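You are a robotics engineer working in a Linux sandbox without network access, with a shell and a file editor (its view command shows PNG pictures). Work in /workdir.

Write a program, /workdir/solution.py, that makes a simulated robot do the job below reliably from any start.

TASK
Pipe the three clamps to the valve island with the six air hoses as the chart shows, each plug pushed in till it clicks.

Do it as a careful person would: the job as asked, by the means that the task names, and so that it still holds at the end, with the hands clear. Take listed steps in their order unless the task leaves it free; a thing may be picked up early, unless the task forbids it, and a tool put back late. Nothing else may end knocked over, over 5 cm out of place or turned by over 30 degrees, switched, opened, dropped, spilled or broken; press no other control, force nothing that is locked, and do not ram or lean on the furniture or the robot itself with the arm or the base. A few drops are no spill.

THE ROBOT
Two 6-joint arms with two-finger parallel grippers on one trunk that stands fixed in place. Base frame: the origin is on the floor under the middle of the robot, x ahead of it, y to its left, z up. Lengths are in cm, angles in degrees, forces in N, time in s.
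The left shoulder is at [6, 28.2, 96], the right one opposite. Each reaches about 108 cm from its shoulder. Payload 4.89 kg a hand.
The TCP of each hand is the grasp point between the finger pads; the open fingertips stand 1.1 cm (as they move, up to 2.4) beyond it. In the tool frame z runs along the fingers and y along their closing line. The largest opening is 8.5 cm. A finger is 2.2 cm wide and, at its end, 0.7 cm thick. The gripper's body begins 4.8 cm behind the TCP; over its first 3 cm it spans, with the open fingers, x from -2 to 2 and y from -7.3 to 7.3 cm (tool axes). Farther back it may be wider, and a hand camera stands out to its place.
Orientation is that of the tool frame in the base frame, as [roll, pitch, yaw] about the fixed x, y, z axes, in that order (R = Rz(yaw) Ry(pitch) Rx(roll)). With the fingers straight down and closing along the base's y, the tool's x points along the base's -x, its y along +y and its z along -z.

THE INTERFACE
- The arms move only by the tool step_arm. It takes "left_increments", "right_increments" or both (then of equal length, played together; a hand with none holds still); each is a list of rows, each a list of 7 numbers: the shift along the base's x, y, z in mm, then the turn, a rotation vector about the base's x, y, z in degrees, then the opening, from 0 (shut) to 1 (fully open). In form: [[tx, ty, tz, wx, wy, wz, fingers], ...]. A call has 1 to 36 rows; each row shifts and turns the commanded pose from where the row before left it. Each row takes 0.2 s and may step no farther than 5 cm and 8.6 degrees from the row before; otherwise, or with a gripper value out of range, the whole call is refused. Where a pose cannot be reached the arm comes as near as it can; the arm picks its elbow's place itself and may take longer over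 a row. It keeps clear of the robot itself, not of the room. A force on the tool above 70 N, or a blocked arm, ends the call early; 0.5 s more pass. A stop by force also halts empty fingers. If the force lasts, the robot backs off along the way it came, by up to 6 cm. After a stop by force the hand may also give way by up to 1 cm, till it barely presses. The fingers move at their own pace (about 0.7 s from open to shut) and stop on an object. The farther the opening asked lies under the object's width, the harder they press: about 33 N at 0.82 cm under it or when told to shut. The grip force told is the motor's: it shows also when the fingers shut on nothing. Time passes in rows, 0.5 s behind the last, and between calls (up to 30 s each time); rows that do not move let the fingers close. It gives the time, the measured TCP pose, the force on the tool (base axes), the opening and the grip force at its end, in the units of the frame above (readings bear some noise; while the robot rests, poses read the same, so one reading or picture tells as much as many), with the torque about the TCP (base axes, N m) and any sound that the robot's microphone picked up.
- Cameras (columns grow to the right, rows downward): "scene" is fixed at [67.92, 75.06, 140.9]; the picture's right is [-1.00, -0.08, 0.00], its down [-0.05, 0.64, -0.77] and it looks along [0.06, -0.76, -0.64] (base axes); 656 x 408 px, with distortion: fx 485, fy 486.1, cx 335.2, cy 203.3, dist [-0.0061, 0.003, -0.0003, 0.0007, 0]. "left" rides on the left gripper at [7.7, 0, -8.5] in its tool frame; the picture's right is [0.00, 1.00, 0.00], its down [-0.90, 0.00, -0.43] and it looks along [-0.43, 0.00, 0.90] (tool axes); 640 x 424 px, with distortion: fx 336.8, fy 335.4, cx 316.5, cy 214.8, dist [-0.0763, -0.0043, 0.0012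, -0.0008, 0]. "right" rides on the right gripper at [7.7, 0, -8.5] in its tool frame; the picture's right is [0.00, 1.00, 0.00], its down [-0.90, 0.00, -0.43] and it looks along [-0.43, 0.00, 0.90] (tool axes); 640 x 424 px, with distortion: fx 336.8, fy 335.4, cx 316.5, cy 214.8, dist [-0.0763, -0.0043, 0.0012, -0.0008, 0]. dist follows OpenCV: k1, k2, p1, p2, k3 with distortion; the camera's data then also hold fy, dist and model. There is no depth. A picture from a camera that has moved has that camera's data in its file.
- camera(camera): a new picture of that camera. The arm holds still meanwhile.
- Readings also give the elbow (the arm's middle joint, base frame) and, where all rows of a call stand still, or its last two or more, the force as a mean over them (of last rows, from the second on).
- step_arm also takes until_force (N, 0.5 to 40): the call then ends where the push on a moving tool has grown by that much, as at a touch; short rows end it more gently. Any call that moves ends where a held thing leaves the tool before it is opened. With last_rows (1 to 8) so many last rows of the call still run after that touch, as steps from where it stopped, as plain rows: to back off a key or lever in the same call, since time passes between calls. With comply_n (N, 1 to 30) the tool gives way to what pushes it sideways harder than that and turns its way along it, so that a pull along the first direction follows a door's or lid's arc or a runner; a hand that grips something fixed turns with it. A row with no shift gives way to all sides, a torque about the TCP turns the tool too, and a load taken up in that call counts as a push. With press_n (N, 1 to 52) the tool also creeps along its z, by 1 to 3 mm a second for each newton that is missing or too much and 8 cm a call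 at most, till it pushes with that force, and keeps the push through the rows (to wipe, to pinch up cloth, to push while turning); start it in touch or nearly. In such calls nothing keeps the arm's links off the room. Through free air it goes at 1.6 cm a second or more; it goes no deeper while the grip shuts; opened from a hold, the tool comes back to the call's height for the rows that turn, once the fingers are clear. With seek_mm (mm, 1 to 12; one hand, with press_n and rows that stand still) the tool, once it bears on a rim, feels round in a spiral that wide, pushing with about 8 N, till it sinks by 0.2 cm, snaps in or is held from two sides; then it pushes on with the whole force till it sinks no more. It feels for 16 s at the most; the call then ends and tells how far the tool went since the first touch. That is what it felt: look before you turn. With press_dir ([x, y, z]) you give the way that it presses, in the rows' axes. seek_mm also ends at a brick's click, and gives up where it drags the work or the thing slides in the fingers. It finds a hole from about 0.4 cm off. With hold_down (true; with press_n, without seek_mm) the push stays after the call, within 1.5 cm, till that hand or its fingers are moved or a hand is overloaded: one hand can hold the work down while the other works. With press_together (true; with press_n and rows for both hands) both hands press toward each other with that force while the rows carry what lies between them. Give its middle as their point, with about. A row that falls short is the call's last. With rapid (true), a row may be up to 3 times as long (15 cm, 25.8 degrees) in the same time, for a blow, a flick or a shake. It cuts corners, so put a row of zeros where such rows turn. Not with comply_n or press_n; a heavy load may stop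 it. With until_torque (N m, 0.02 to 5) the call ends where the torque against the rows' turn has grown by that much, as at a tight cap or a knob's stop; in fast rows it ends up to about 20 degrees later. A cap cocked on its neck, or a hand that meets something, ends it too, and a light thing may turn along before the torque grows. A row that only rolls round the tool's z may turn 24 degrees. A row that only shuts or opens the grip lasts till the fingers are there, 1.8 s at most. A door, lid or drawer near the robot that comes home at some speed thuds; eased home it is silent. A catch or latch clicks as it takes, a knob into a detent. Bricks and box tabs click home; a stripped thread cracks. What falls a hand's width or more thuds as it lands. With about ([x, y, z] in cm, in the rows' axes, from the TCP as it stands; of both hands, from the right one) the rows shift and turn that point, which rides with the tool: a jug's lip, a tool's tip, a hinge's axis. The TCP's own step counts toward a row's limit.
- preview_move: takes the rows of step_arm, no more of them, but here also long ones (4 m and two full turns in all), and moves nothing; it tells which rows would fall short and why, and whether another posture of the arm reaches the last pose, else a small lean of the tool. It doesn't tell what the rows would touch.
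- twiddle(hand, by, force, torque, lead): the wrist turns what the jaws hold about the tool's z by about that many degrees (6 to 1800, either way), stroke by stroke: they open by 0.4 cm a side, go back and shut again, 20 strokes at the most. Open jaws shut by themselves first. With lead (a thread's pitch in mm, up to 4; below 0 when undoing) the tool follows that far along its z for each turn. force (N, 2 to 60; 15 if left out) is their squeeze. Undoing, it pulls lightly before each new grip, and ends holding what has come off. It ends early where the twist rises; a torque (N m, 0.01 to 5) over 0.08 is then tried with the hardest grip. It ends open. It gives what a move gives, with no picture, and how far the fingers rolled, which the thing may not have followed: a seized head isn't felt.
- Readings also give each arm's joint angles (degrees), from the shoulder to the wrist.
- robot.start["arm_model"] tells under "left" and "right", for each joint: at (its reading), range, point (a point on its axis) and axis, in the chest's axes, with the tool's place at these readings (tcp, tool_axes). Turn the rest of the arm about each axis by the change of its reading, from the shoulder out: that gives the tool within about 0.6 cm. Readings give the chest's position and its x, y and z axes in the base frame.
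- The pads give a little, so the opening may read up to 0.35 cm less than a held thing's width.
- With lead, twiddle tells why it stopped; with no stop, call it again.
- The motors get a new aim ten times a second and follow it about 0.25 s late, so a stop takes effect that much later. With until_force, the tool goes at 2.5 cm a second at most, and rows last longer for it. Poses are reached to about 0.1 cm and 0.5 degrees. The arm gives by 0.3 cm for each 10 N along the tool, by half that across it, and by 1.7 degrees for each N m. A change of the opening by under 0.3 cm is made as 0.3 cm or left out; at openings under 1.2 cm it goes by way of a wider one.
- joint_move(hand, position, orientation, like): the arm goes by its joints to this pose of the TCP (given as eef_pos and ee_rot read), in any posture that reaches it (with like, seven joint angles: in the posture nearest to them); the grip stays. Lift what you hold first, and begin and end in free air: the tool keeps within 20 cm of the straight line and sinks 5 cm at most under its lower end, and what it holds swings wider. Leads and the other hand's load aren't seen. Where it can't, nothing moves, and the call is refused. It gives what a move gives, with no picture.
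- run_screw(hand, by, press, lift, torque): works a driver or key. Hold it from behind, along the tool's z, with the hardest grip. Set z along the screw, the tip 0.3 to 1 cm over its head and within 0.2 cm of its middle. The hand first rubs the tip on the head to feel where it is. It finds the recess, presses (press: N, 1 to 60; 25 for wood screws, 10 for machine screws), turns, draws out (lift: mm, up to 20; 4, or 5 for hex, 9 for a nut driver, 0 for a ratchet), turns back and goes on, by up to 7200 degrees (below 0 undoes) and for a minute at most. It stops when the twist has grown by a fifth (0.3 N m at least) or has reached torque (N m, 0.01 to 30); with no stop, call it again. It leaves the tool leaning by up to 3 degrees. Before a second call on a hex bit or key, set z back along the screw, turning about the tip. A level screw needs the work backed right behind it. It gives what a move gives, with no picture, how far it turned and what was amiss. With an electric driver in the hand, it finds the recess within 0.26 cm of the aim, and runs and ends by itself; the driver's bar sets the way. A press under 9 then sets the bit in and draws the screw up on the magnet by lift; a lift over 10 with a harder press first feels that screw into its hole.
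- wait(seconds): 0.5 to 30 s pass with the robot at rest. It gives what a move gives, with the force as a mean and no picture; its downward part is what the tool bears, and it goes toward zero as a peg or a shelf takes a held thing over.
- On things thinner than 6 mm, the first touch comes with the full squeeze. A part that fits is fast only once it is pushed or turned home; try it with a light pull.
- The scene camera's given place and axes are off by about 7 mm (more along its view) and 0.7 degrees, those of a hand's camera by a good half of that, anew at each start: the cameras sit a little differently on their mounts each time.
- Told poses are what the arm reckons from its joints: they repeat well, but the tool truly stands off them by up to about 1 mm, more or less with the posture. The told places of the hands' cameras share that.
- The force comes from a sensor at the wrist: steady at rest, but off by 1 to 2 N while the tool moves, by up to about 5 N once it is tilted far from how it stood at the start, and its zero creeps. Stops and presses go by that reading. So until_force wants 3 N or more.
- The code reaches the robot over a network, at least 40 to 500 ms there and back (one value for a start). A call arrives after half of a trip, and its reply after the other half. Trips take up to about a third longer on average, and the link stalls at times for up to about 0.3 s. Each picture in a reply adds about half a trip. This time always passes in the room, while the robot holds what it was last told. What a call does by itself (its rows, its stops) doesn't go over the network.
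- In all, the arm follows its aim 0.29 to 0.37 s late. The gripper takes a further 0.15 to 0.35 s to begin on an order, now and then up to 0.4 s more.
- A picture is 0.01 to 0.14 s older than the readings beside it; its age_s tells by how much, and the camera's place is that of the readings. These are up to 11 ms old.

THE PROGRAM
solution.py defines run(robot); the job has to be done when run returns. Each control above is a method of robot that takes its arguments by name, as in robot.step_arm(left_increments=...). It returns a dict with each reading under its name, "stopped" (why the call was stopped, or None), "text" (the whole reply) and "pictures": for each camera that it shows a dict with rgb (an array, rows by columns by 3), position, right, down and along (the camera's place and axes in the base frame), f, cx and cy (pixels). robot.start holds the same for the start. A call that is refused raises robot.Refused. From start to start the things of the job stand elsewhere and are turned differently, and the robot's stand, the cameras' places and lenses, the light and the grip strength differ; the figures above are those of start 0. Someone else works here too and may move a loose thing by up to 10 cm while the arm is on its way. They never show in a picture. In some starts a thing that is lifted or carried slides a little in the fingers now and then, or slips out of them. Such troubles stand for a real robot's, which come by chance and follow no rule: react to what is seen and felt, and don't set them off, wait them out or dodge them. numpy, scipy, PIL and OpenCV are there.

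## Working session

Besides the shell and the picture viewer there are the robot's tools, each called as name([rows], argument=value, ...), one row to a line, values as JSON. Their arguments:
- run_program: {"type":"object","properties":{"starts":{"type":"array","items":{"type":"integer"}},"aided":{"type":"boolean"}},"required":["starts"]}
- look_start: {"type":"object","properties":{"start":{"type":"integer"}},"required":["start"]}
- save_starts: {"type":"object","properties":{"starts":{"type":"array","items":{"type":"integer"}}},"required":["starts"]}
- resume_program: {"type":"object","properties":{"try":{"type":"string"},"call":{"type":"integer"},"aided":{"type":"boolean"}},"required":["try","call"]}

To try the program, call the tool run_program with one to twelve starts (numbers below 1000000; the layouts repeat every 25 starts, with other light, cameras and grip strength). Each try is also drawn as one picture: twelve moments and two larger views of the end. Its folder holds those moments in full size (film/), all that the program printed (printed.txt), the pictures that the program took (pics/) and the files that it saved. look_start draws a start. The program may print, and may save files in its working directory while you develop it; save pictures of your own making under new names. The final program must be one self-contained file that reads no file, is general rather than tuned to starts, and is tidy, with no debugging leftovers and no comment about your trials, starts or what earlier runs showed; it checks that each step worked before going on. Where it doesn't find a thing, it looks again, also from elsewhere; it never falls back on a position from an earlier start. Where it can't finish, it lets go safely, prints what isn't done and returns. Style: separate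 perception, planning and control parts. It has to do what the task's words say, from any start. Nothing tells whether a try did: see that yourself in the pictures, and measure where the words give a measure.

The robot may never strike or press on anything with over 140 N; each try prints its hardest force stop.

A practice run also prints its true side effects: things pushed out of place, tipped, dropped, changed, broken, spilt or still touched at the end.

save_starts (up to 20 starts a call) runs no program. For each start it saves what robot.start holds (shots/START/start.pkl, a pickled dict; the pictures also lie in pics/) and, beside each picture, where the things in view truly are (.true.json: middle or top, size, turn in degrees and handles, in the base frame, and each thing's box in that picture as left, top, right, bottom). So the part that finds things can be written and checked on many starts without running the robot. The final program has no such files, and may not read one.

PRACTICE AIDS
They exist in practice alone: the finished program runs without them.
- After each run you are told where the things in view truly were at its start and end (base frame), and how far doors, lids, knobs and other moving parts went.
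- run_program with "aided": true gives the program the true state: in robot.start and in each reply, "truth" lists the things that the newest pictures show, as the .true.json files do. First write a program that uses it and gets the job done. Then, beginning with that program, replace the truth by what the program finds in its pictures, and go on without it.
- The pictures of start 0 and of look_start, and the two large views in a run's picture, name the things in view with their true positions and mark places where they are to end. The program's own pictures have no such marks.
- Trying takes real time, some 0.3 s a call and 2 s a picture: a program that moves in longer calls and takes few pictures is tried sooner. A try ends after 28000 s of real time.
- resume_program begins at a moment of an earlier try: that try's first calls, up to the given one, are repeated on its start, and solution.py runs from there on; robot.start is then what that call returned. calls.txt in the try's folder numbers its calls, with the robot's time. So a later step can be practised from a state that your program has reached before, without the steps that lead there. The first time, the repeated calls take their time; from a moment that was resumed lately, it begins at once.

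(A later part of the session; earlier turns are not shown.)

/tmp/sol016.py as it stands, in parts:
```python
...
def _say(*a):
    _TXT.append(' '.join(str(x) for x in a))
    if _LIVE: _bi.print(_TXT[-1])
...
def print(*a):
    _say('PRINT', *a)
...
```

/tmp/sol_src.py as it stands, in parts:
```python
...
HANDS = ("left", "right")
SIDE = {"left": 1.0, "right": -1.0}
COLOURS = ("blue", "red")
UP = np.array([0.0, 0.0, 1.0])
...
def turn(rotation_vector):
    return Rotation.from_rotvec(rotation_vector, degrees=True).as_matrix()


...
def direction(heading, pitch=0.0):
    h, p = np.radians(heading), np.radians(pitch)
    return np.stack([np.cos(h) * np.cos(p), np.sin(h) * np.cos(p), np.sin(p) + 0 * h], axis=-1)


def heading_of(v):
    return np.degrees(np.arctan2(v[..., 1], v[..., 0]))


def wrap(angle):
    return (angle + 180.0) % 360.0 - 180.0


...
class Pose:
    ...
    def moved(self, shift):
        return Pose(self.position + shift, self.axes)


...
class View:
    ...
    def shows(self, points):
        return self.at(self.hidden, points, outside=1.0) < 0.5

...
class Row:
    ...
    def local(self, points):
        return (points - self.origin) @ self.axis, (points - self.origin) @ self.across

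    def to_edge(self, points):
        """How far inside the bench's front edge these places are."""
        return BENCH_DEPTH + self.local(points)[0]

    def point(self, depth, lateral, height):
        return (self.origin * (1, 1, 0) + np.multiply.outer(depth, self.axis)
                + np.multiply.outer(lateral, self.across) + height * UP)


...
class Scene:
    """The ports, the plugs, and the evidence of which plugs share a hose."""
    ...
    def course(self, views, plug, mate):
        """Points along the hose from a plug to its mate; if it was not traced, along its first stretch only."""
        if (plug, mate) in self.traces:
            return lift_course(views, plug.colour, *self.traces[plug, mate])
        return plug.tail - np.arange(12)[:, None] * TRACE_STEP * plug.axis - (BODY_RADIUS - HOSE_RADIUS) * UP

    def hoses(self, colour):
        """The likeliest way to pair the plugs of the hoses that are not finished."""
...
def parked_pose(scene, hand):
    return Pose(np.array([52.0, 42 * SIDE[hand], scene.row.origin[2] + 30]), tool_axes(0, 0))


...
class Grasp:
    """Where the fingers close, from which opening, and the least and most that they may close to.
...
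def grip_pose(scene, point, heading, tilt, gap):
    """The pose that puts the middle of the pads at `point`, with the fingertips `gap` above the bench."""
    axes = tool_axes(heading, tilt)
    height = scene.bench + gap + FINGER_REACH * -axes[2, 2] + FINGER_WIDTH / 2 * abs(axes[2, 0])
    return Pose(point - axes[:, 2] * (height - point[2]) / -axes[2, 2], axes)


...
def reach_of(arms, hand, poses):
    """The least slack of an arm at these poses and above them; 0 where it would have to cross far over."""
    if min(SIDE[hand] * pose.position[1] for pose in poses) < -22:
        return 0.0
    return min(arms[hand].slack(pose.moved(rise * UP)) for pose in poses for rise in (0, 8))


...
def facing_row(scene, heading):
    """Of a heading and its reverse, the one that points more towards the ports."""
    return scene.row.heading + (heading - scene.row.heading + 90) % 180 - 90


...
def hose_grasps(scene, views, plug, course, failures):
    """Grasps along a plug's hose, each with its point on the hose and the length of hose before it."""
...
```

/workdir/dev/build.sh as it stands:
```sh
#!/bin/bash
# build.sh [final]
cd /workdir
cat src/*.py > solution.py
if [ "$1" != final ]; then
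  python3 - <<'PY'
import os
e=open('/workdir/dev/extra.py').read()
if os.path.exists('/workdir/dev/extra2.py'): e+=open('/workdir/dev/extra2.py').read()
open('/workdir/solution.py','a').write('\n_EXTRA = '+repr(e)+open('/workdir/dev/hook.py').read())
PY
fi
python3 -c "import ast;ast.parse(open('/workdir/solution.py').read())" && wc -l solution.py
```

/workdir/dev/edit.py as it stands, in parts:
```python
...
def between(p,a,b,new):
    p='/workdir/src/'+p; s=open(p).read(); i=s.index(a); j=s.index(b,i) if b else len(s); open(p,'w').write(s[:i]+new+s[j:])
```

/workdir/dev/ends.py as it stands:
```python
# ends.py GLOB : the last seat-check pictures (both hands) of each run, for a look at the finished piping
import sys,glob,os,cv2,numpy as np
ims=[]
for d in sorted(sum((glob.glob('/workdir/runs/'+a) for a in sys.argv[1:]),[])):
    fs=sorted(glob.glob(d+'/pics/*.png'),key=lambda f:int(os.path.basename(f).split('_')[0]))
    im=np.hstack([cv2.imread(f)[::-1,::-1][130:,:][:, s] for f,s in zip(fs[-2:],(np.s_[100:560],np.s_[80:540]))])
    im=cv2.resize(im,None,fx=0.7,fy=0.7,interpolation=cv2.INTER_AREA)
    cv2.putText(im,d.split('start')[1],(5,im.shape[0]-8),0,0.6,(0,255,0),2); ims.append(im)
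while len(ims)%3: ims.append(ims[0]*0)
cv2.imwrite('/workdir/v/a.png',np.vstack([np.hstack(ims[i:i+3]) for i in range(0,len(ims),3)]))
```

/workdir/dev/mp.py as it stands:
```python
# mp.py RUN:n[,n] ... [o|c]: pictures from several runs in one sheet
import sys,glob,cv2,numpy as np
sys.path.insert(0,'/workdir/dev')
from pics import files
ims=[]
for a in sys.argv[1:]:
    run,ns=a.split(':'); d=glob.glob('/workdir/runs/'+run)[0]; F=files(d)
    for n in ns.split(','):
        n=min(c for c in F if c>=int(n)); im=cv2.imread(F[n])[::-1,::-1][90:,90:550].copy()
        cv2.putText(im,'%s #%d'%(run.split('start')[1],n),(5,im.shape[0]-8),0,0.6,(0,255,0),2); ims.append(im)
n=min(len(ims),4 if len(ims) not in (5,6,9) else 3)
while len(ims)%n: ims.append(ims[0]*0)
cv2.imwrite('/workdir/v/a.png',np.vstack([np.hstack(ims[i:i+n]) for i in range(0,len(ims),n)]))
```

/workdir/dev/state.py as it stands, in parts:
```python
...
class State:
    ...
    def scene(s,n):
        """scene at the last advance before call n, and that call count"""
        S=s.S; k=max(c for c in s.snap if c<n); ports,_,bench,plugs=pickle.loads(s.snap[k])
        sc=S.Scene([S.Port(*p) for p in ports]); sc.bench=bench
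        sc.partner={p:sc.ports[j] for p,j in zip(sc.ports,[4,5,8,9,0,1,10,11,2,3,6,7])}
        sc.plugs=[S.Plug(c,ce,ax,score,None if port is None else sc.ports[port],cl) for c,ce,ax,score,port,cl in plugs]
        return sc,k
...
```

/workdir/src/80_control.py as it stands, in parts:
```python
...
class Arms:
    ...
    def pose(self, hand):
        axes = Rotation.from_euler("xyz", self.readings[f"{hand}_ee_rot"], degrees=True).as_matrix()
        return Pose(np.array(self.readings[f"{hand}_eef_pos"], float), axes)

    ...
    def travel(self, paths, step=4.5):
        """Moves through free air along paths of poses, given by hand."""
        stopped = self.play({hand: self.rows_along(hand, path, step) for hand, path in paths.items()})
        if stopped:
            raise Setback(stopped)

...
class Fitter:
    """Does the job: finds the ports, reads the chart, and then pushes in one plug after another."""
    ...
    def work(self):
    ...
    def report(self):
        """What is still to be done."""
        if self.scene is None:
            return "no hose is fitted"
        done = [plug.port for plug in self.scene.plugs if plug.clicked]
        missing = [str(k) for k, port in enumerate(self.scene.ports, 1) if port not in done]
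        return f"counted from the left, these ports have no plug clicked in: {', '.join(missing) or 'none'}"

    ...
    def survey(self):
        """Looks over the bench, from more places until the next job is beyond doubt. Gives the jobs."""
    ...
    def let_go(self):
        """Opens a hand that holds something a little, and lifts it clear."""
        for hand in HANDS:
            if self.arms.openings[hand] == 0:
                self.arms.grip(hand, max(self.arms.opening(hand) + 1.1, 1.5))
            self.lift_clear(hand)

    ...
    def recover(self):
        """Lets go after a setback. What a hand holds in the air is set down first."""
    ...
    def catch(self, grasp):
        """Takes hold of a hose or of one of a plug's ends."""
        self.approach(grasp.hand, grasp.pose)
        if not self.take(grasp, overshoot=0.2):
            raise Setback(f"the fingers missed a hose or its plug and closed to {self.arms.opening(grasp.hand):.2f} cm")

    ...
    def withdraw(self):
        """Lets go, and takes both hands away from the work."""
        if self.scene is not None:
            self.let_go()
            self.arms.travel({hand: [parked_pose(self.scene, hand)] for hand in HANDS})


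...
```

```bash
cd /workdir; cp -r src dev/src_040; python3 dev/brief.py '040_*' | grep -v "SLIDE.*SNAP \(\.[0-9]*\)*$" | cut -c1-200; python3 dev/ends.py '040_*'
```

```text
===== 040_start191  chart ok bench 73.99 real 1346 cpu 39 calls 277
.9.3
#52 11 r(-5.4,13.6,h38) 5 c1.22 haul0.46 r15 o2.7 z2.75 !! something lies under the fingers 
#60 11 r(-5.4,13.6,h38) 5 c2.85 haul0.50 HAUL@(-13,7)by(-9,2) l0 o1.3 z2.45 
#226 9 r(-4.5,-15.2,h-19) 11 c0.73 r15 o2.7 z2.75 BACK2.5 GUARD UNHOOK GUARD !! a hose holds a red plug back 
#242 9 r(-6.4,-15.4,h-30) 11 c0.76 haul1.63 HAUL@(-11,-13)by(-13,8) r0 o1.3 z2.45 GUARD SNAG 
#276 seats !! DONE n12 -0.13..-0.07 
===== 040_start192  chart ok bench 74.03 real 1186 cpu 33 calls 251
.3.9.5.1.4.0.8
#132 2 b(-3.1,-4.9,h7) 2 c0.00 l15 o2.7 z2.75 BACK1.5 held p0 s0.92 -0.12,0.04,-0.01 room0.57 SNAP .7
#165 9 r(-8.7,-16.9,h-40) 11 c4.21 haul1.40 HAUL@(-17,-10)by(-7,2) r0 o1.3 z2.45 
#196 3 b(-5.5,-22.0,h-66) 6 c0.03 r15 o2.7 z2.75 held p-3 s0.88 0.20,0.05,-0.04 room0.91 NOSNAP NOSNAP NOCLICK 
#212 seats n11 -0.15..0.52 
#212 3 PRESS 6 l15 o2.6 z6.01 NOSNAP NOSNAP NOCLICK 
#223 seats n11 -0.18..0.41 
#223 3 PRESS 6 l15 o2.6 z6.01 SNAP .10
#250 seats !! DONE n12 -0.14..-0.09 
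===== 040_start193  chart ok bench 73.95 real 1200 cpu 32 calls 247
.5.1.8.2.7.11
#116 3 b(-0.7,-31.9,h-6) 6 nogrip nogrip nogrip haul0.72 HAUL@(-6,-31)by(-7,-0) r0 o1.3 z2.45 
#183 6 r(-12.9,7.1,h51) 3 c3.03 haul1.00 HAUL@(-18,-2)by(-2,-7) l0 o1.3 z2.45 
#246 seats !! DONE n12 -0.17..-0.10 
===== 040_start194  chart ok bench 73.99 real 1276 cpu 38 calls 284
#94 7 r(-2.4,-13.7,h-29) 7 nogrip nogrip nogrip haul1.30 HAUL@(-19,-5)by(-7,-0) l0 o1.3 z2.45 .11
#122 7 r(-2.5,-7.3,h7) 7 c0.05 r15 o2.7 z2.75 BACK1.5 held p-0 s0.96 -0.08,0.01,-0.02 room1.03 SNAP .9
#155 11 r(-2.1,11.4,h42) 3 nogrip nogrip nogrip haul0.27 HAUL@(-6,8)by(-3,-6) l0 o1.3 z2.45 
#167 11 r(-2.5,8.1,h30) 3 c0.36 l15 o2.7 z2.75 BACK1.5 held p-1 s0.92 0.05,-0.08,-0.00 room1.13 SNAP 
#184 10 r(-11.2,13.5,h2) 5 c0.00 r15 o2.7 z2.75 held p-0 s0.96 -0.07,-0.04,-0.01 room0.56 NOSNAP SNAP SNAG .1
#220 3 b(-1.3,31.8,h34) 4 nogrip nogrip nogrip haul0.28 HAUL@(-5,29)by(-6,-4) l0 o1.3 z2.45 .4.0
#264 seats n12 -0.15..-0.02 
#264 10 PRESS 5 r15 o2.6 z6.00 NOSNAP NOSNAP NOCLICK SNAG SNAG SNAG 
#283 seats !! DONE n12 -0.16..-0.03 
===== 040_start195  chart ok bench 73.86 real 1014 cpu 26 calls 219
.5.1.2.8.7.11
#218 seats !! DONE n12 -0.14..-0.05 
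===== 040_start196  chart ok bench 73.92 real 1253 cpu 30 calls 247
.7.11.3.9.5.1
#116 0 b(-13.4,-4.8,h-69) 8 c2.68 haul3.50 r0 o2.5 z2.50 SLIDE7.1/0.0 GUARD !! the fingers missed a blue plug and closed to 0.00 cm SNAG 
#130 0 b(-14.6,-1.2,h-93) 2 c1.55 haul1.11 l0 o2.5 z2.50 SLIDE4.9/0.0 held p-1 s0.83 -0.07,-0.16,-0.02 ok1.0 GUARD UNHOOK held p-2 s0.96 0.11,-0.07,-0.04 room0.97 seek[0.26,0.13,0.01] NOSNAP NOSNAP NO
#152 seats n7 -0.10..0.57 
#152 0 PRESS 2 l15 o2.6 z6.01 SNAP 
#246 seats !! DONE n12 -0.11..-0.04 
===== 040_start197  chart ok bench 74.00 real 1123 cpu 30 calls 228
.7.11.9.3
#84 10 r(-6.6,12.3,h-16) 5 c0.10 l15 o2.7 z2.75 BACK1.3 held p0 s0.96 -0.13,0.15,-0.02 room0.98 SNAP .1.4.0.2
#165 1 b(-7.3,-13.5,h-60) 8 c4.33 haul1.67 HAUL@(-9,-11)by(-6,-3) r0 o2.0 z2.55 GUARD SNAG .8.6.10
#227 seats !! DONE n12 -0.13..-0.02 
===== 040_start198  chart ok bench 73.98 real 1185 cpu 30 calls 242
.8.2.7
#68 8 r(-2.6,-18.6,h-22) 11 c0.00 r15 o2.7 z2.75 BACK1.5 held p0 s0.88 0.02,-0.01,-0.00 room0.53 SNAP 
#104 6 r(-2.7,4.3,h-5) 3 c0.00 l15 o2.7 z2.75 BACK1.5 held p0 s0.96 -0.02,-0.05,-0.01 room0.60 SNAP .4.0
#153 5 b(-13.1,-32.4,h-34) 6 c0.00 l15 o2.7 z2.75 held p2 s1.00 -0.00,-0.02,0.04 room0.62 seek[1.09,0.12,-0.05] SNAP .10
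#186 11 r(-10.2,16.6,h46) 5 c0.54 l0 o2.5 z2.50 SLIDE4.9/0.0 held p-0 s0.96 -1.41,-1.42,-0.28 REGRIP-1.1 held p2 s0.92 -1.28,-0.01,-0.18 room-0.51 BADHOLD t-2 PUTDOWN(-8,3)h-0 !! a red plug did not go
#241 seats !! DONE n12 -0.13..-0.06 
===== 040_start199  chart ok bench 74.00 real 1378 cpu 38 calls 281
.9.3.5
#68 10 r(-1.8,20.4,h7) 1 c0.00 l15 o2.7 z2.75 BACK1.5 held p0 s0.92 -0.08,0.02,-0.01 room0.63 SNAP 
#85 4 b(-11.1,22.5,h47) 4 c0.42 l0 o2.5 z2.50 SLIDE3.4/1.0 !! the fingers missed a blue plug and closed to 0.56 cm 
#97 4 b(-13.1,20.4,h46) 4 c0.61 l0 o2.5 z2.50 SLIDE3.4/1.0 !! the fingers missed a blue plug and closed to 0.60 cm 
#192 7 r(-17.3,-5.3,h77) 7 c0.00 l15 o2.7 z2.75 BACK0.8 held p0 s0.96 0.09,-0.06,0.00 room0.69 SNAP .6
#225 1 b(-4.5,-27.2,h-49) 10 nogrip nogrip nogrip haul0.62 HAUL@(-8,-23)by(-2,7) r0 o1.3 z2.45 
#237 1 b(-2.5,-20.9,h-29) 10 nogrip nogrip nogrip haul0.43 HAUL@(-8,-18)by(-7,2) r0 o1.3 z2.45 
#249 1 b(-2.1,-25.0,h-43) 10 nogrip nogrip nogrip haul0.52 HAUL@(-5,-22)by(-6,4) r0 o1.3 z2.45 
#261 1 b(-3.7,-24.3,h-42) 10 c0.48 r15 o2.7 z2.75 GUARD UNHOOK held p-2 s0.88 0.02,-0.00,-0.05 room0.57 seek[0.78,0.03,0.11] SNAP 
#280 seats !! DONE n12 -0.13..-0.07 
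===== 040_start204  chart ok bench 74.04 real 1218 cpu 33 calls 245
#40 9 r(-15.0,-20.1,h-65) 11 c0.12 r15 o2.7 z2.75 BACK1.9 held p-0 s1.00 -0.06,-0.02,-0.01 room0.51 SNAP .6.10.3.9.4.0
#173 6 r(-2.6,22.4,h17) 1 c0.00 l15 o2.7 z2.75 BACK1.5 held p0 s0.96 -0.06,-0.01,-0.01 room0.56 SNAP 
#211 1 b(-3.4,-5.0,h17) 2 nogrip nogrip nogrip haul3.34 HAUL@(-9,-7)by(-15,-0) r0 o1.3 z2.45 GUARD SNAG 
#244 seats !! DONE n12 -0.17..-0.03 
===== 040_start207  chart ok bench 73.90 real 1153 cpu 31 calls 241
.5.1.2.8.7.11
#116 7 r(-12.9,5.1,h-4) 3 c2.02 haul0.36 HAUL@(-18,6)by(-7,0) l0 o1.3 z2.45 
#148 11 r(-14.1,-1.3,h-63) 9 c3.54 haul0.91 HAUL@(-19,7)by(-5,5) l0 o1.3 z2.45 .9.6.10.4.0
#240 seats !! DONE n12 -0.10..-0.05 
===== 040_start213  chart ok bench 73.95 real 1258 cpu 34 calls 247
.9.3.4.0
#87 10 r(-5.8,9.6,h5) 5 c4.04 haul0.85 HAUL@(-21,10)by(-4,14) r0 o1.3 z2.45 
#99 10 r(-11.1,17.5,h-32) 5 c0.65 l0 o2.5 z2.50 SLIDE4.9/0.0 held p-3 s0.92 -0.67,0.48,-0.10 REGRIP0.2 held p-0 s0.96 -0.52,0.05,-0.03 room0.23 SNAP SNAG SNAG 
#125 9 r(-2.7,22.8,h17) 1 c0.00 l15 o2.7 z2.75 BACK1.5 held p0 s0.92 -0.11,0.04,-0.01 room0.47 SNAP 
#246 seats !! DONE n12 -0.17..-0.08 
```

View /workdir/v/a.png

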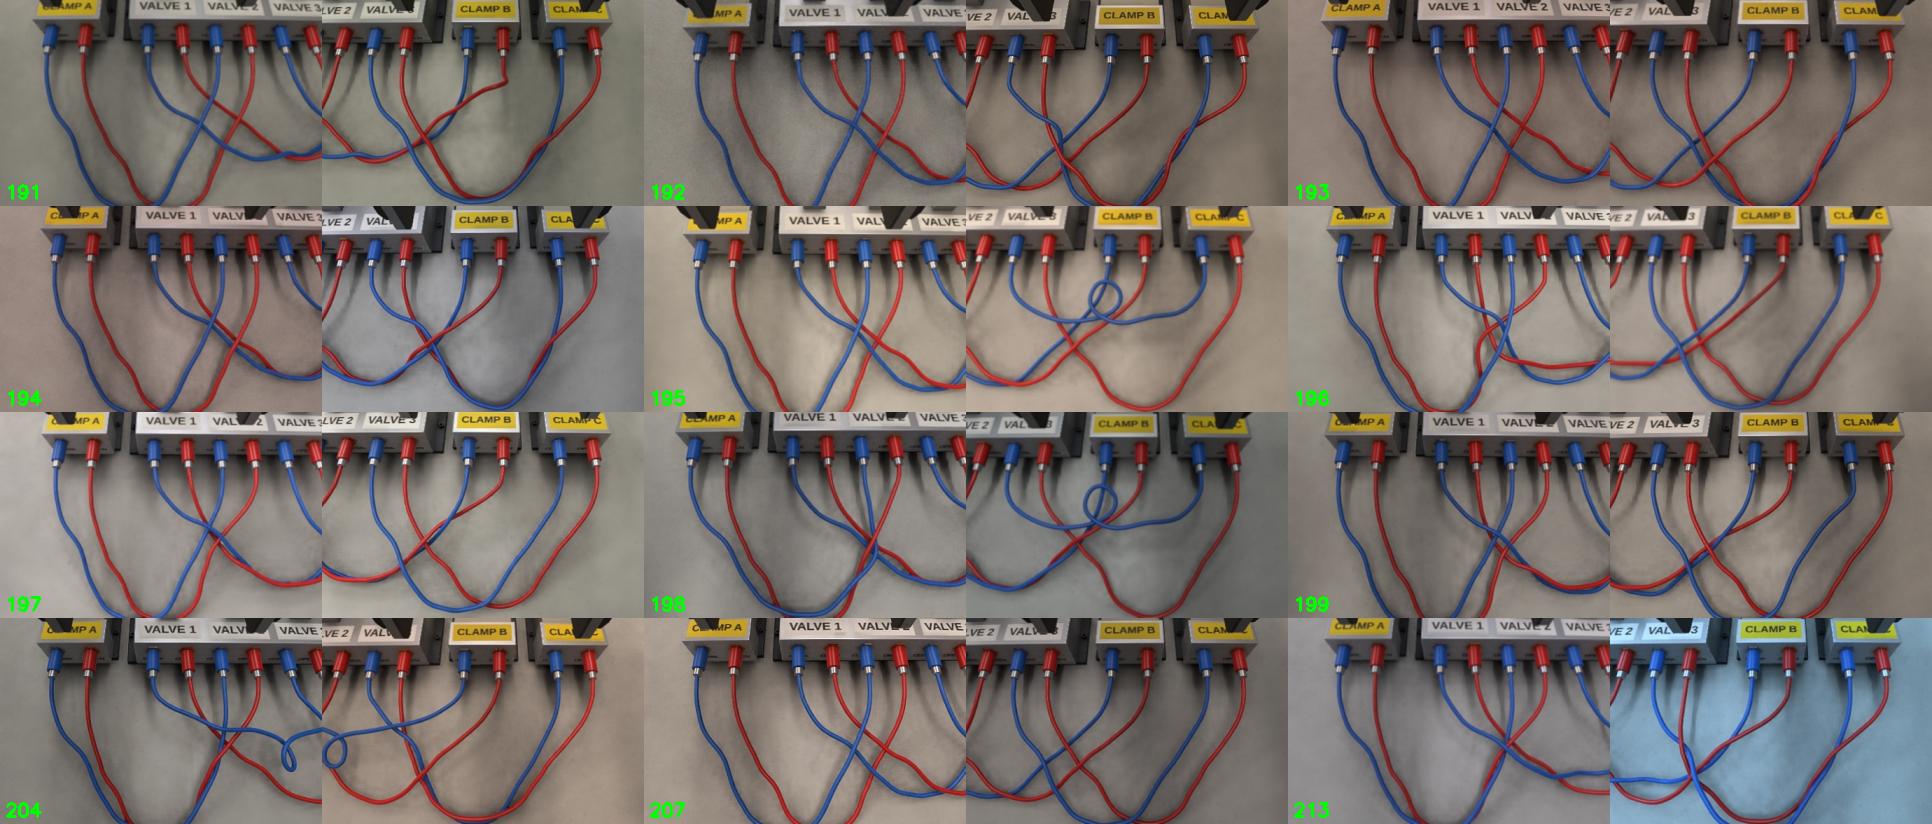

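```bash
cd /workdir && for r in 195 198 204; do grep -E "^JOB|^SURVEY" runs/040_start$r/log.txt | awk '/^JOB/{printf "%s %s %s | ", $2,$3,$4}'; echo; done; for r in 195 198 204; do python3 dev/brief.py -a 040_start$r | awk '{printf "%s:%s>%s ", $1,$3,$4}'; echo; done
```

```text
11 r(-9.6,13.5,h-20) 5 | 9 r(-6.4,17.9,h30) 1 | 1 b(-6.8,-1.7,h-15) 2 | 2 b(-7.7,-6.0,h-48) 8 | 10 r(-7.1,-14.8,h19) 7 | 8 r(-4.7,-18.9,h-28) 11 | 7 r(-12.0,4.9,h-30) 3 | 6 r(-12.7,-0.7,h-53) 9 | 0 b(-10.3,28.2,h-7) 4 | 5 b(-9.6,29.7,h57) 0 | 4 b(-12.4,-34.8,h-37) 6 | 3 b(-17.7,-22.5,h-103) 10 | seats   | 
2 b(-6.7,-9.2,h25) 8 | 0 b(-7.0,-2.9,h30) 2 | 10 r(-9.1,-16.6,h35) 7 | 8 r(-2.6,-18.6,h-22) 11 | 7 r(-6.1,2.1,h-7) 9 | 6 r(-2.7,4.3,h-5) 3 | 1 b(-6.5,25.1,h3) 4 | 4 b(-7.0,28.7,h48) 0 | 5 b(-13.1,-32.4,h-34) 6 | 3 b(-16.6,-23.2,h-97) 10 | 11 r(-10.2,16.6,h46) 5 | 11 r(-10.1,4.7,h-44) 5 | 9 r(-5.5,22.1,h31) 1 | seats   | 
8 r(-11.2,-16.0,h-29) 7 | 9 r(-15.0,-20.1,h-65) 11 | 2 b(-4.0,-19.3,h-11) 6 | 0 b(-3.2,-24.0,h-38) 10 | 11 r(-4.5,8.0,h-35) 3 | 10 r(-4.9,2.5,h-20) 9 | 4 b(-8.9,26.5,h-4) 4 | 5 b(-8.3,30.3,h53) 0 | 7 r(-8.4,17.1,h12) 5 | 6 r(-2.6,22.4,h17) 1 | 3 b(-15.1,-1.9,h-9) 8 | 1 b(-3.4,-5.0,h17) 2 | 1 b(-8.9,-2.2,h72) 2 | seats   | 
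=====:chart>ok #23:r(-9.6,13.5,h-20)>5 #39:r(-6.4,17.9,h30)>1 #55:b(-6.8,-1.7,h-15)>2 #71:b(-7.7,-6.0,h-48)>8 #87:r(-7.1,-14.8,h19)>7 #103:r(-4.7,-18.9,h-28)>11 #119:r(-12.0,4.9,h-30)>3 #138:r(-12.7,-0.7,h-53)>9 #154:b(-10.3,28.2,h-7)>4 #170:b(-9.6,29.7,h57)>0 #186:b(-12.4,-34.8,h-37)>6 #202:b(-17.7,-22.5,h-103)>10 #218:g-0.07>g-0.12 
=====:chart>ok #20:b(-6.7,-9.2,h25)>8 #36:b(-7.0,-2.9,h30)>2 #52:r(-9.1,-16.6,h35)>7 #68:r(-2.6,-18.6,h-22)>11 #85:r(-6.1,2.1,h-7)>9 #104:r(-2.7,4.3,h-5)>3 #121:b(-6.5,25.1,h3)>4 #137:b(-7.0,28.7,h48)>0 #153:b(-13.1,-32.4,h-34)>6 #170:b(-16.6,-23.2,h-97)>10 #186:r(-10.2,16.6,h46)>5 #206:r(-10.1,4.7,h-44)>5 #225:r(-5.5,22.1,h31)>1 #241:g-0.09>g-0.06 
=====:chart>ok #20:r(-11.2,-16.0,h-29)>7 #40:r(-15.0,-20.1,h-65)>11 #57:b(-4.0,-19.3,h-11)>6 #73:b(-3.2,-24.0,h-38)>10 #89:r(-4.5,8.0,h-35)>3 #105:r(-4.9,2.5,h-20)>9 #121:b(-8.9,26.5,h-4)>4 #137:b(-8.3,30.3,h53)>0 #153:r(-8.4,17.1,h12)>5 #173:r(-2.6,22.4,h17)>1 #190:b(-15.1,-1.9,h-9)>8 #211:b(-3.4,-5.0,h17)>2 #225:b(-8.9,-2.2,h72)>2 #244:g-0.03>g-0.12 
```

```bash
cd /workdir && python3 dev/mp.py 040_start195:22,186,202 040_start198:19,153,170 040_start204:19,190,211
```

```text
(no output)
```

View /workdir/v/a.png

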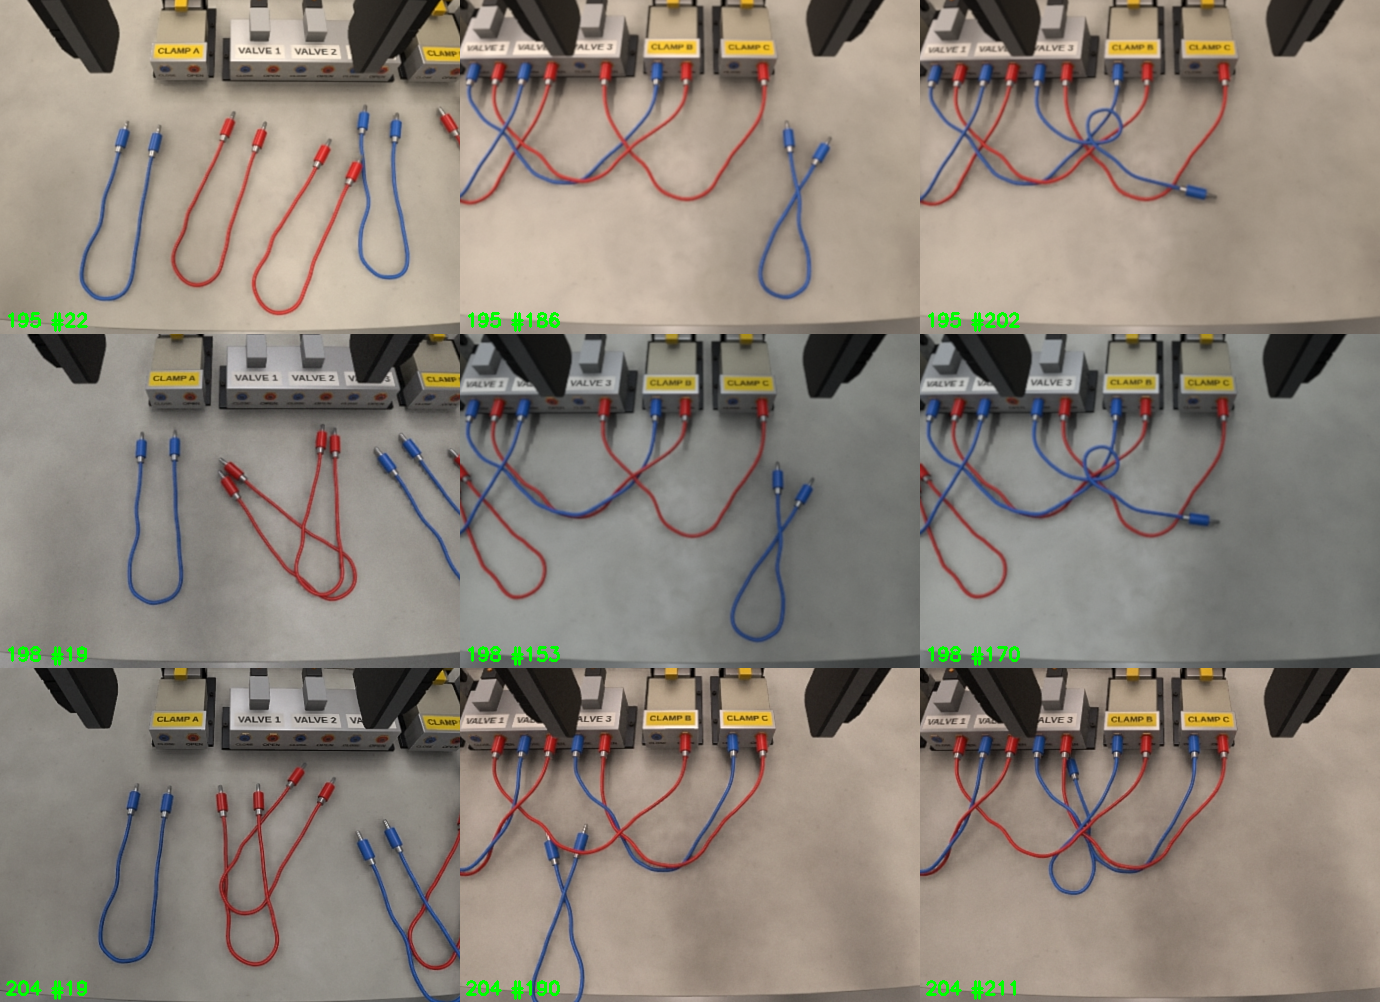

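```bash
cd /workdir && cat src/50_hoses.py; sed -n '/def withdraw/,$p' src/80_control.py; grep -n "#" src/*.py | grep -v "# ----\|# ====" 
```

```text
# ---- hoses ---------------------------------------------------------------------------

TRACE_STEP = 0.5
WORST_TRACE = 14.0  # the cost above which a traced course is no hose


def hose_costs(view, colour):
    """What it costs a traced hose to pass each pixel: nothing on its colour, little where it may be hidden."""
    other = cv2.dilate(view.paint[other_colour(colour)], np.ones((3, 3), np.uint8))
    own = ramp(view.vivid[colour], 0.08, 0.42)
    return ((1 - own) * (1 - 0.7 * np.maximum(other, view.hidden))).astype(np.float32)


def hose_end(view, plug, height):
    """Where a plug's hose seems to begin on a level plane, its heading there, and the length that this adds."""
    first, second = view.on_plane(view.project(np.array([plug.tail, plug.tail - plug.axis])), UP * height)
    return first, heading_of(second - first), 0.7 * (first - plug.tail) @ plug.axis


def trace_hose(view, costs, plug, others, height):
    """Follows a plug's hose by beam search. Gives the cost and the course of the best way to each other plug.

    A None among the other plugs stands for a hose that may end anywhere.
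    """
    start, heading, extra = hose_end(view, plug, height)
    ends = [hose_end(view, other, height) if other else (None, None, 0.0) for other in others]
    bends = np.array([-28.0, -16.0, -8.0, -3.0, 0.0, 3.0, 8.0, 16.0, 28.0])
    points, headings, totals = start[None], np.array([heading]), np.zeros(1)
    history, best = [], [(np.inf, 0, 0)] * len(others)
    for step in range(1, int((HOSE_LENGTH + 8) / TRACE_STEP)):
        parents = np.repeat(np.arange(len(points)), len(bends))
        headings = (headings[:, None] + bends).ravel()
        points = points[parents] + TRACE_STEP * direction(headings)
        totals = (totals[:, None] + 0.5 * (bends / 25) ** 2).ravel() + view.at(costs, points, outside=0.3)
        order = np.argsort(totals)
        cells = np.round(np.column_stack([points[:, :2] / 0.2, headings % 360 / 8])[order]) @ (1e8, 1e3, 1)
        keep = order[np.sort(np.unique(cells, return_index=True)[1])[:900]]
        points, headings, totals = points[keep], headings[keep], totals[keep]
        history.append((points, parents[keep]))
        for k, (end, end_heading, end_extra) in enumerate(ends):
            surplus = step * TRACE_STEP - HOSE_LENGTH - extra - end_extra
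            if abs(surplus) < 8:
                final = totals + (surplus / 1.5) ** 2
                if end is not None:
                    final += ((points - end) ** 2).sum(axis=1) / 0.4 ** 2
                    final += (wrap(headings - end_heading - 180) / 30) ** 2
                best[k] = min(best[k], (final.min(), step, final.argmin()))
    results = []
    for cost, steps, index in best:
        course = []
        for points, parents in reversed(history[:steps]):
            course.append(points[index])
            index = parents[index]
        results.append((cost, np.array([start] + course[::-1])))
    return results


def best_trace(views, costs, plug, other, height):
    """The cost, the course and the view of the best way from a plug to another in any of these pictures."""
    traces = [(*trace_hose(view, own, plug, [other], height)[0], view)
              for view, own in zip(views, costs) if view.frames(plug.tail)]
    return min(traces, key=lambda trace: trace[0], default=(np.inf, None, None))


def lift_course(views, colour, course, eye):
    """Moves each point of a course traced from `eye` along its line of sight, to where all pictures show the hose."""
    rises = np.arange(0, 8, 0.2)
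    sights = (eye - course) / (eye - course)[:, 2:]
    points = course[:, None] + rises[:, None] * sights[:, None]
    costs = 0.02 * rises + np.mean([view.at(cv2.blur(hose_costs(view, colour), (3, 3)), points, outside=0.3)
                                    for view in views], axis=0)
    climbs = 0.6 * np.subtract.outer(rises, rises) ** 2
    totals, parents = costs[0], []
    for cost in costs[1:]:
        parents.append((totals + climbs).argmin(axis=1))
        totals = (totals + climbs).min(axis=1) + cost
    levels = [totals.argmin()]
    for parent in reversed(parents):
        levels.append(parent[levels[-1]])
    return points[np.arange(len(course)), levels[::-1]]


def centre_on_hose(views, colour, point, tangent, lowest):
    """The middle of a hose near a point of its course, not under the height `lowest`, and how surely it is there."""
    across, rise = (grid.ravel() for grid in np.meshgrid(np.arange(-0.8, 0.81, 0.08), np.arange(-0.6, 1.1, 0.2)))
    rise = np.maximum(rise, lowest - point[2])
    middles = point + across[:, None] * unit(np.cross(UP, tangent)) + rise[:, None] * UP
    points = middles[:, None] + np.array([-0.8, -0.4, 0, 0.4, 0.8])[:, None] * tangent
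    shown = [view for view in views if view.shows(point)]
    if not shown:
        return point, 0.0
    strength = np.min([view.at(ramp(view.vivid[colour], 0.1, 0.7), points).mean(axis=1) for view in shown], axis=0)
    best = np.argmax(strength - 0.1 * abs(across) - 0.08 * abs(rise))
    return middles[best], min(view.at(view.paint[colour], points[best]).mean() for view in shown)


def occupancy(views, points):
    """How likely each point in space is in a plug or a hose: only if no picture shows it to be free."""
    return np.min([view.at(view.unsure, points, outside=1.0) for view in views], axis=0)


def draw_beads(image, view, centres, radius, value):
    """Draws a row of balls into a picture."""
    for centre, pixel in zip(centres, view.project(centres)):
        size = radius * view.focal[0] / ((centre - view.position) @ view.axes[:, 2])
        if pixel[0] > -999:
            cv2.circle(image, tuple(int(16 * x) for x in pixel), int(16 * size), value, -1, cv2.LINE_8, 4)


class Clutter:
    """All that is near a thing to be gripped, but not that thing. The first of the pictures shows it best."""

    def __init__(self, views, colour, hose, plug, other_plugs):
        self.view, *self.others = views
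        image = self.view.painted.copy()
        draw_beads(image, self.view, hose, HOSE_RADIUS + 0.2, 0)
        for other in other_plugs:
            draw_beads(image, self.view, other.along(np.linspace(-1.8, 0, 8)), FERRULE_RADIUS, 1)
            draw_beads(image, self.view, other.along(np.linspace(0, 2.6, 16)), NIPPLE_RADIUS, 1)
        if plug:
            draw_beads(image, self.view, plug.along(np.linspace(-1.1, 1.1, 12)), BODY_RADIUS + 0.15, 0)
        self.image = np.max([image, self.view.paint[other_colour(colour)], self.view.hidden], axis=0)

    def on_bench(self, points):
        return self.view.at(self.image, points, outside=1.0)

    def in_air(self, points):
        return np.minimum(self.on_bench(points), occupancy(self.others, points))


    def withdraw(self):
        """Lets go, and takes both hands away from the work."""
        if self.scene is not None:
            self.let_go()
            self.arms.travel({hand: [parked_pose(self.scene, hand)] for hand in HANDS})


def run(robot):
    fitter = Fitter(robot)
    try:
        fitter.work()
        print("All six hoses are fitted as the chart shows.")
    except (GiveUp, Setback, robot.Refused) as reason:
        print(f"Not finished ({reason}): {fitter.report()}.")
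    with contextlib.suppress(GiveUp, Setback, robot.Refused):
        fitter.withdraw()
src/10_head.py:25:# The parts. A plug is a steel nipple, a coloured body and a steel ferrule.
src/10_head.py:30:LATCH_TRAVEL = 0.6  # the last part of a plug's way into its port, which needs the firm push
src/10_head.py:33:PORT_HEIGHT, BENCH_DEPTH = 4.0, 33.5  # from the ports down to the bench top, and out to its front edge
src/10_head.py:34:LABEL_PLACE, LABEL_SIZE = (1.65, 2.0), (6.5, 1.7)  # behind and above a pair of ports; width and height
src/10_head.py:36:# The gripper, with the fingers nearly shut.
src/20_view.py:2:# Perception
src/50_hoses.py:4:WORST_TRACE = 14.0  # the cost above which a traced course is no hose
src/70_planning.py:2:# Planning
src/70_planning.py:148:TILTS = {15.0: 0.0, 0.0: 0.1, 25.0: 0.2}  # with the cost of each
src/70_planning.py:150:CARRY_HEIGHT = 6.3  # of the tool above the ports
src/70_planning.py:151:SLIDING_GAP, DEEP_GAP, SHALLOW_GAP = 0.15, 0.2, 0.5  # under the fingertips
src/70_planning.py:152:BODY_WIDTHS, HOSE_WIDTHS = (1.17, 1.65), (0.15, 0.63)  # as the gripper reads them
src/70_planning.py:255:        back = 0.65 if station > 0 else 0.2  # the plug gives way a little to the sliding fingers
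src/70_planning.py:463:        if mate.port:  # a hose that is drawn straight from its port swings its free end out towards the edge
src/80_control.py:2:# Control
src/80_control.py:17:    GIVE = 0.025  # cm for each newton
src/80_control.py:470:        plug.clicked = gap < 0  # a slight doubt is worth one attempt only
```

```bash
cd /workdir/dev && python3 - <<'E'
from edit import *
between('80_control.py','    def withdraw(self):',None,'''    def withdraw(self):
        """Lets go, and takes both hands away from the work."""
        if self.scene is not None:
            self.recover()
            self.arms.travel({hand: [parked_pose(self.scene, hand)] for hand in HANDS})


def run(robot):
    fitter = Fitter(robot)
    try:
        fitter.work()
        print("All six hoses are fitted as the chart shows.")
    except Exception as reason:  # whatever the fault, the hands must still let go
        print(f"Not finished ({reason}): {fitter.report()}.")
    with contextlib.suppress(GiveUp, Setback, robot.Refused):
        fitter.withdraw()
''')
s=open('extra.py').read()
if '_wk' not in s: open('extra.py','a').write('''_wk = Fitter.work
def _work(s):
    try: _wk(s)
    except (GiveUp, Setback): raise
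    except Exception: _say('CRASH', _tb.format_exc()); raise
Fitter.work = _work
''')
E
cat > scramble.py <<'E'
_read = Fitter.read_chart
def _scramble(s, views):
    _read(s, views)
    sc, arms, row = s.scene, s.arms, s.scene.row
    rng = np.random.default_rng(int(np.asarray(arms.robot.start['pictures']['left']['rgb']).astype(np.int64).sum()) % 2**31)
    mid = lambda h: (h.plugs[0].centre + h.plugs[1].centre) / 2
    s.survey(); n0 = len(_TXT)
    spots = [mid(h) for c in COLOURS for h in sc.hoses(c)]
    for count, k in enumerate(rng.permutation(len(spots))[:4]):
        if count: s.survey()
        hose = min((h for c in COLOURS for h in sc.hoses(c)), key=lambda h: np.linalg.norm(mid(h) - spots[k]))
        a, b = hose.plugs
        options = [(abs(l - 20) / 2 + g.cost, g, p) for g, p, l in hose_grasps(sc, sc.views, a, sc.course(sc.views, a, b), []) if abs(l - 20) < 3]
        if not options: continue
        _, g, p = min(options, key=lambda o: o[0])
        old = heading_of(mid(hose) - p)
        for _ in range(50):
            lateral = row.local(mid(hose))[1] + rng.uniform(-10, 10); new = rng.uniform(-38, 38)
            depth = rng.uniform(-19, 3 if abs(lateral) > row.half_span + 8 else -5.5)
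            P = row.point(depth, lateral, sc.bench); axes = turn([0, 0, np.clip(wrap(new - old), -60, 60)]) @ g.pose.axes
            path = [Pose(P - 22.5 * np.sin(t) * direction(new) + (2.9 + 21 * np.cos(t)) * UP, axes) for t in np.radians([0, 20, 40, 60, 75, 90])]
            hand = max(HANDS, key=lambda h: (min(reach_of(arms.kinematics, h, [g.pose, path[0], path[-1]]), 40), SIDE[h] * P[1]))
            if abs(lateral) < 37 and reach_of(arms.kinematics, hand, [g.pose, path[0], path[-1]]) > 10: break
        else: continue
        try:
            s.catch(replace(g, hand=hand))
            up = [Pose(mid(hose) * (1, 1, 0) - 22.5 * np.sin(t) * direction(old) + (sc.bench + 2.9 + 21 * np.cos(t)) * UP, g.pose.axes) for t in np.radians([75, 50, 25, 0])]
            arms.travel({hand: up + [up[-1].moved(6 * UP), path[0].moved(6 * UP)]}, step=2.5)
            arms.travel({hand: [path[0].moved(6 * UP)] * 10 + path}, step=1.5)
        except Setback as e: _say('scramble', e)
        s.let_go()
    s.survey()
    _TXT[:] = [l for l in _TXT if not l.startswith(('NOTE', 'JOB'))]
    _say('real0 scrambled at', len(_LOG))
    s.scene = Scene(sc.ports); s.scene.partner = sc.partner
Fitter.read_chart = _scramble
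E
cp scramble.py extra2.py; echo "Fitter.MAX_ROUNDS = 0" >> extra2.py; cd ..; dev/build.sh
```

```text
2201 solution.py
```

run_program(starts=[0,5,2], aided=true)

```text
start 0: the program ran to its end; ended at 75 s after 42 calls; force stops 0; side effects: none; picture: runs/041_start0/film.png
truly, at the start (base frame, cm): blue air hose middle [69.4, 34.3, 74.3]; blue hose plug middle [82.0, 34.6, 74.7], turned -100.0 degrees; blue hose plug middle [81.1, 29.8, 74.7], turned -100.0 degrees; red air hose middle [71.5, 19.0, 74.3]; red hose plug middle [84.1, 17.6, 74.7], turned -107.0 degrees; red hose plug middle [82.6, 13.0, 74.7], turned -107.0 degrees; red air hose middle [67.9, 9.2, 74.3]; red hose plug middle [80.2, 6.5, 74.7], turned -113.0 degrees; red hose plug middle [78.2, 2.1, 74.7], turned -113.0 degrees; blue air hose middle [66.3, -5.0, 74.3]; blue hose plug middle [78.7, -3.5, 74.7], turned -94.0 degrees; blue hose plug middle [78.4, -8.3, 74.7], turned -94.0 degrees; red air hose middle [63.5, -16.1, 74.3]; red hose plug middle [76.1, -16.9, 74.7], turned -105.0 degrees; red hose plug middle [74.8, -21.5, 74.7], turned -105.0 degrees; blue air hose middle [62.8, -31.9, 74.3]
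truly, at the end (base frame, cm): blue air hose middle [69.4, 34.3, 74.3]; blue hose plug middle [82.0, 34.6, 74.7], turned -100.0 degrees; blue hose plug middle [81.1, 29.8, 74.7], turned -100.0 degrees; red air hose middle [71.5, 19.0, 74.3]; red hose plug middle [84.1, 17.6, 74.7], turned -107.0 degrees; red hose plug middle [82.6, 13.0, 74.7], turned -107.0 degrees; red air hose middle [60.4, 4.3, 74.3]; red hose plug middle [72.3, 10.0, 74.8], turned -84.0 degrees; red hose plug middle [72.9, -0.2, 74.8], turned -91.0 degrees; blue air hose middle [66.3, -5.0, 74.3]; blue hose plug middle [78.7, -3.5, 74.7], turned -94.0 degrees; blue hose plug middle [78.4, -8.3, 74.7], turned -94.0 degrees; red air hose middle [63.5, -16.1, 74.3]; red hose plug middle [76.1, -16.9, 74.7], turned -105.0 degrees; red hose plug middle [74.8, -21.5, 74.7], turned -105.0 degrees; blue air hose middle [62.8, -31.9, 74.3]
real0 scrambled at 41 | PRINT Not finished (too many attempts): counted from the left, these p | real 179 cpu 19 calls 42

start 5: the program ran to its end; ended at 116 s after 54 calls; force stops 0; side effects: none; picture: runs/041_start5/film.png
truly, at the start (base frame, cm): blue air hose middle [57.4, 39.9, 74.3]; blue hose plug middle [69.1, 35.4, 74.7], turned -122.0 degrees; blue hose plug middle [66.5, 31.3, 74.7], turned -122.0 degrees; red air hose middle [58.2, 19.0, 74.3]; red hose plug middle [69.7, 24.2, 74.7], turned -77.0 degrees; red hose plug middle [70.8, 19.5, 74.7], turned -77.0 degrees; red air hose middle [61.8, 6.8, 74.3]; red hose plug middle [73.7, 10.7, 74.7], turned -83.0 degrees; red hose plug middle [74.3, 5.9, 74.7], turned -83.0 degrees; blue air hose middle [60.7, -1.1, 74.3]; blue hose plug middle [72.8, 2.3, 74.7],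 turned -86.0 degrees; blue hose plug middle [73.1, -2.5, 74.7], turned -86.0 degrees; red air hose middle [58.8, -11.6, 74.3]; red hose plug middle [71.4, -10.8, 74.7], turned -98.0 degrees; red hose plug middle [70.7, -15.6, 74.7], turned -98.0 degrees; blue air hose middle [62.7, -29.8, 74.3]
truly, at the end (base frame, cm): blue air hose middle [57.4, 39.9, 74.3]; blue hose plug middle [69.1, 35.4, 74.7], turned -122.0 degrees; blue hose plug middle [66.5, 31.3, 74.7], turned -122.0 degrees; red air hose middle [57.8, 17.6, 74.3]; red hose plug middle [66.5, 26.8, 74.8], turned -67.0 degrees; red hose plug middle [72.2, 15.8, 74.8], turned -83.0 degrees; red air hose middle [61.8, 6.8, 74.3]; red hose plug middle [73.7, 10.7, 74.7], turned -83.0 degrees; red hose plug middle [74.3, 5.9, 74.7], turned -83.0 degrees; blue air hose middle [60.7, -1.1, 74.3]; blue hose plug middle [72.8, 2.3, 74.7], turned -86.0 degrees; blue hose plug middle [73.1, -2.5, 74.7], turned -86.0 degrees; red air hose middle [55.6, -20.9, 74.3]; red hose plug middle [65.9, -12.6, 74.8], turned -70.0 degrees; red hose plug middle [69.0, -23.1, 74.8], turned -82.0 degrees; blue air hose middle [62.7, -29.8, 74.3]
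real0 scrambled at 53 | PRINT Not finished (too many attempts): counted from the left, these p | real 257 cpu 21 calls 54

start 2: the program ran to its end; ended at 114 s after 51 calls; force stops 0; side effects: none; picture: runs/041_start2/film.png
truly, at the start (base frame, cm): blue air hose middle [66.1, 26.0, 74.3]; blue hose plug middle [78.6, 27.2, 74.7], turned -95.0 degrees; blue hose plug middle [78.2, 22.5, 74.7], turned -95.0 degrees; red air hose middle [62.3, 11.6, 74.3]; red hose plug middle [74.9, 11.7, 74.7], turned -101.0 degrees; red hose plug middle [74.0, 7.0, 74.7], turned -101.0 degrees; red air hose middle [71.2, -4.8, 74.3]; red hose plug middle [81.2, 2.9, 74.7], turned -63.0 degrees; red hose plug middle [83.2, -1.4, 74.7], turned -63.0 degrees; blue air hose middle [63.7, -10.2, 74.5]; blue hose plug middle [75.9, -8.0, 74.8], turned -93.0 degrees; blue hose plug middle [76.2, -13.2, 74.7], turned -93.0 degrees; red air hose middle [69.1, -23.4, 74.3]; red hose plug middle [80.7, -18.7, 74.7], turned -79.0 degrees; red hose plug middle [81.6, -23.4, 74.7], turned -79.0 degrees; blue air hose middle [65.8, -38.8, 74.3]
truly, at the end (base frame, cm): blue air hose middle [66.1, 26.0, 74.3]; blue hose plug middle [78.6, 27.2, 74.7], turned -95.0 degrees; blue hose plug middle [78.2, 22.5, 74.7], turned -95.0 degrees; red air hose middle [62.4, 11.6, 74.3]; red hose plug middle [74.9, 11.7, 74.7], turned -101.0 degrees; red hose plug middle [74.0, 7.1, 74.8], turned -101.0 degrees; red air hose middle [71.2, -17.0, 74.4]; red hose plug middle [82.5, -9.7, 74.8], turned -70.0 degrees; red hose plug middle [84.0, -20.2, 74.8], turned -88.0 degrees; blue air hose middle [63.7, 0.9, 74.4]; blue hose plug middle [74.0, 9.8, 74.8],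 turned -68.0 degrees; blue hose plug middle [77.1, -1.9, 74.8], turned -84.0 degrees; red air hose middle [69.0, -23.4, 74.3]; red hose plug middle [80.7, -18.7, 74.8], turned -80.0 degrees; red hose plug middle [81.6, -23.4, 74.7], turned -79.0 degrees; blue air hose middle [65.8, -38.8, 74.3]
real0 scrambled at 50 | PRINT Not finished (too many attempts): counted from the left, these p | real 272 cpu 20 calls 51
```

```bash
cd /workdir/dev && python3 - <<'E'
s=open('scramble.py').read()
a=s.index("        options = ["); b=s.index("        old = heading_of")
s=s[:a]+'''        c = sc.course(sc.views, a, b); i = len(c) // 2
        if len(c) < 60 or row.to_edge(c[i]) < 1: continue
        p = c[i]; g = Grasp('', grip_pose(sc, p, facing_row(sc, heading_of(c[i + 3] - c[i - 3])), 0.0, 0.1), 2.6, (0.15, 0.7))
'''+s[b:]
s=s.replace("_say('real0 scrambled at'","_say('scrambled at'")
open('scramble.py','w').write(s)
E
cp scramble.py extra2.py; cd ..; dev/build.sh
```

```text
2201 solution.py
```

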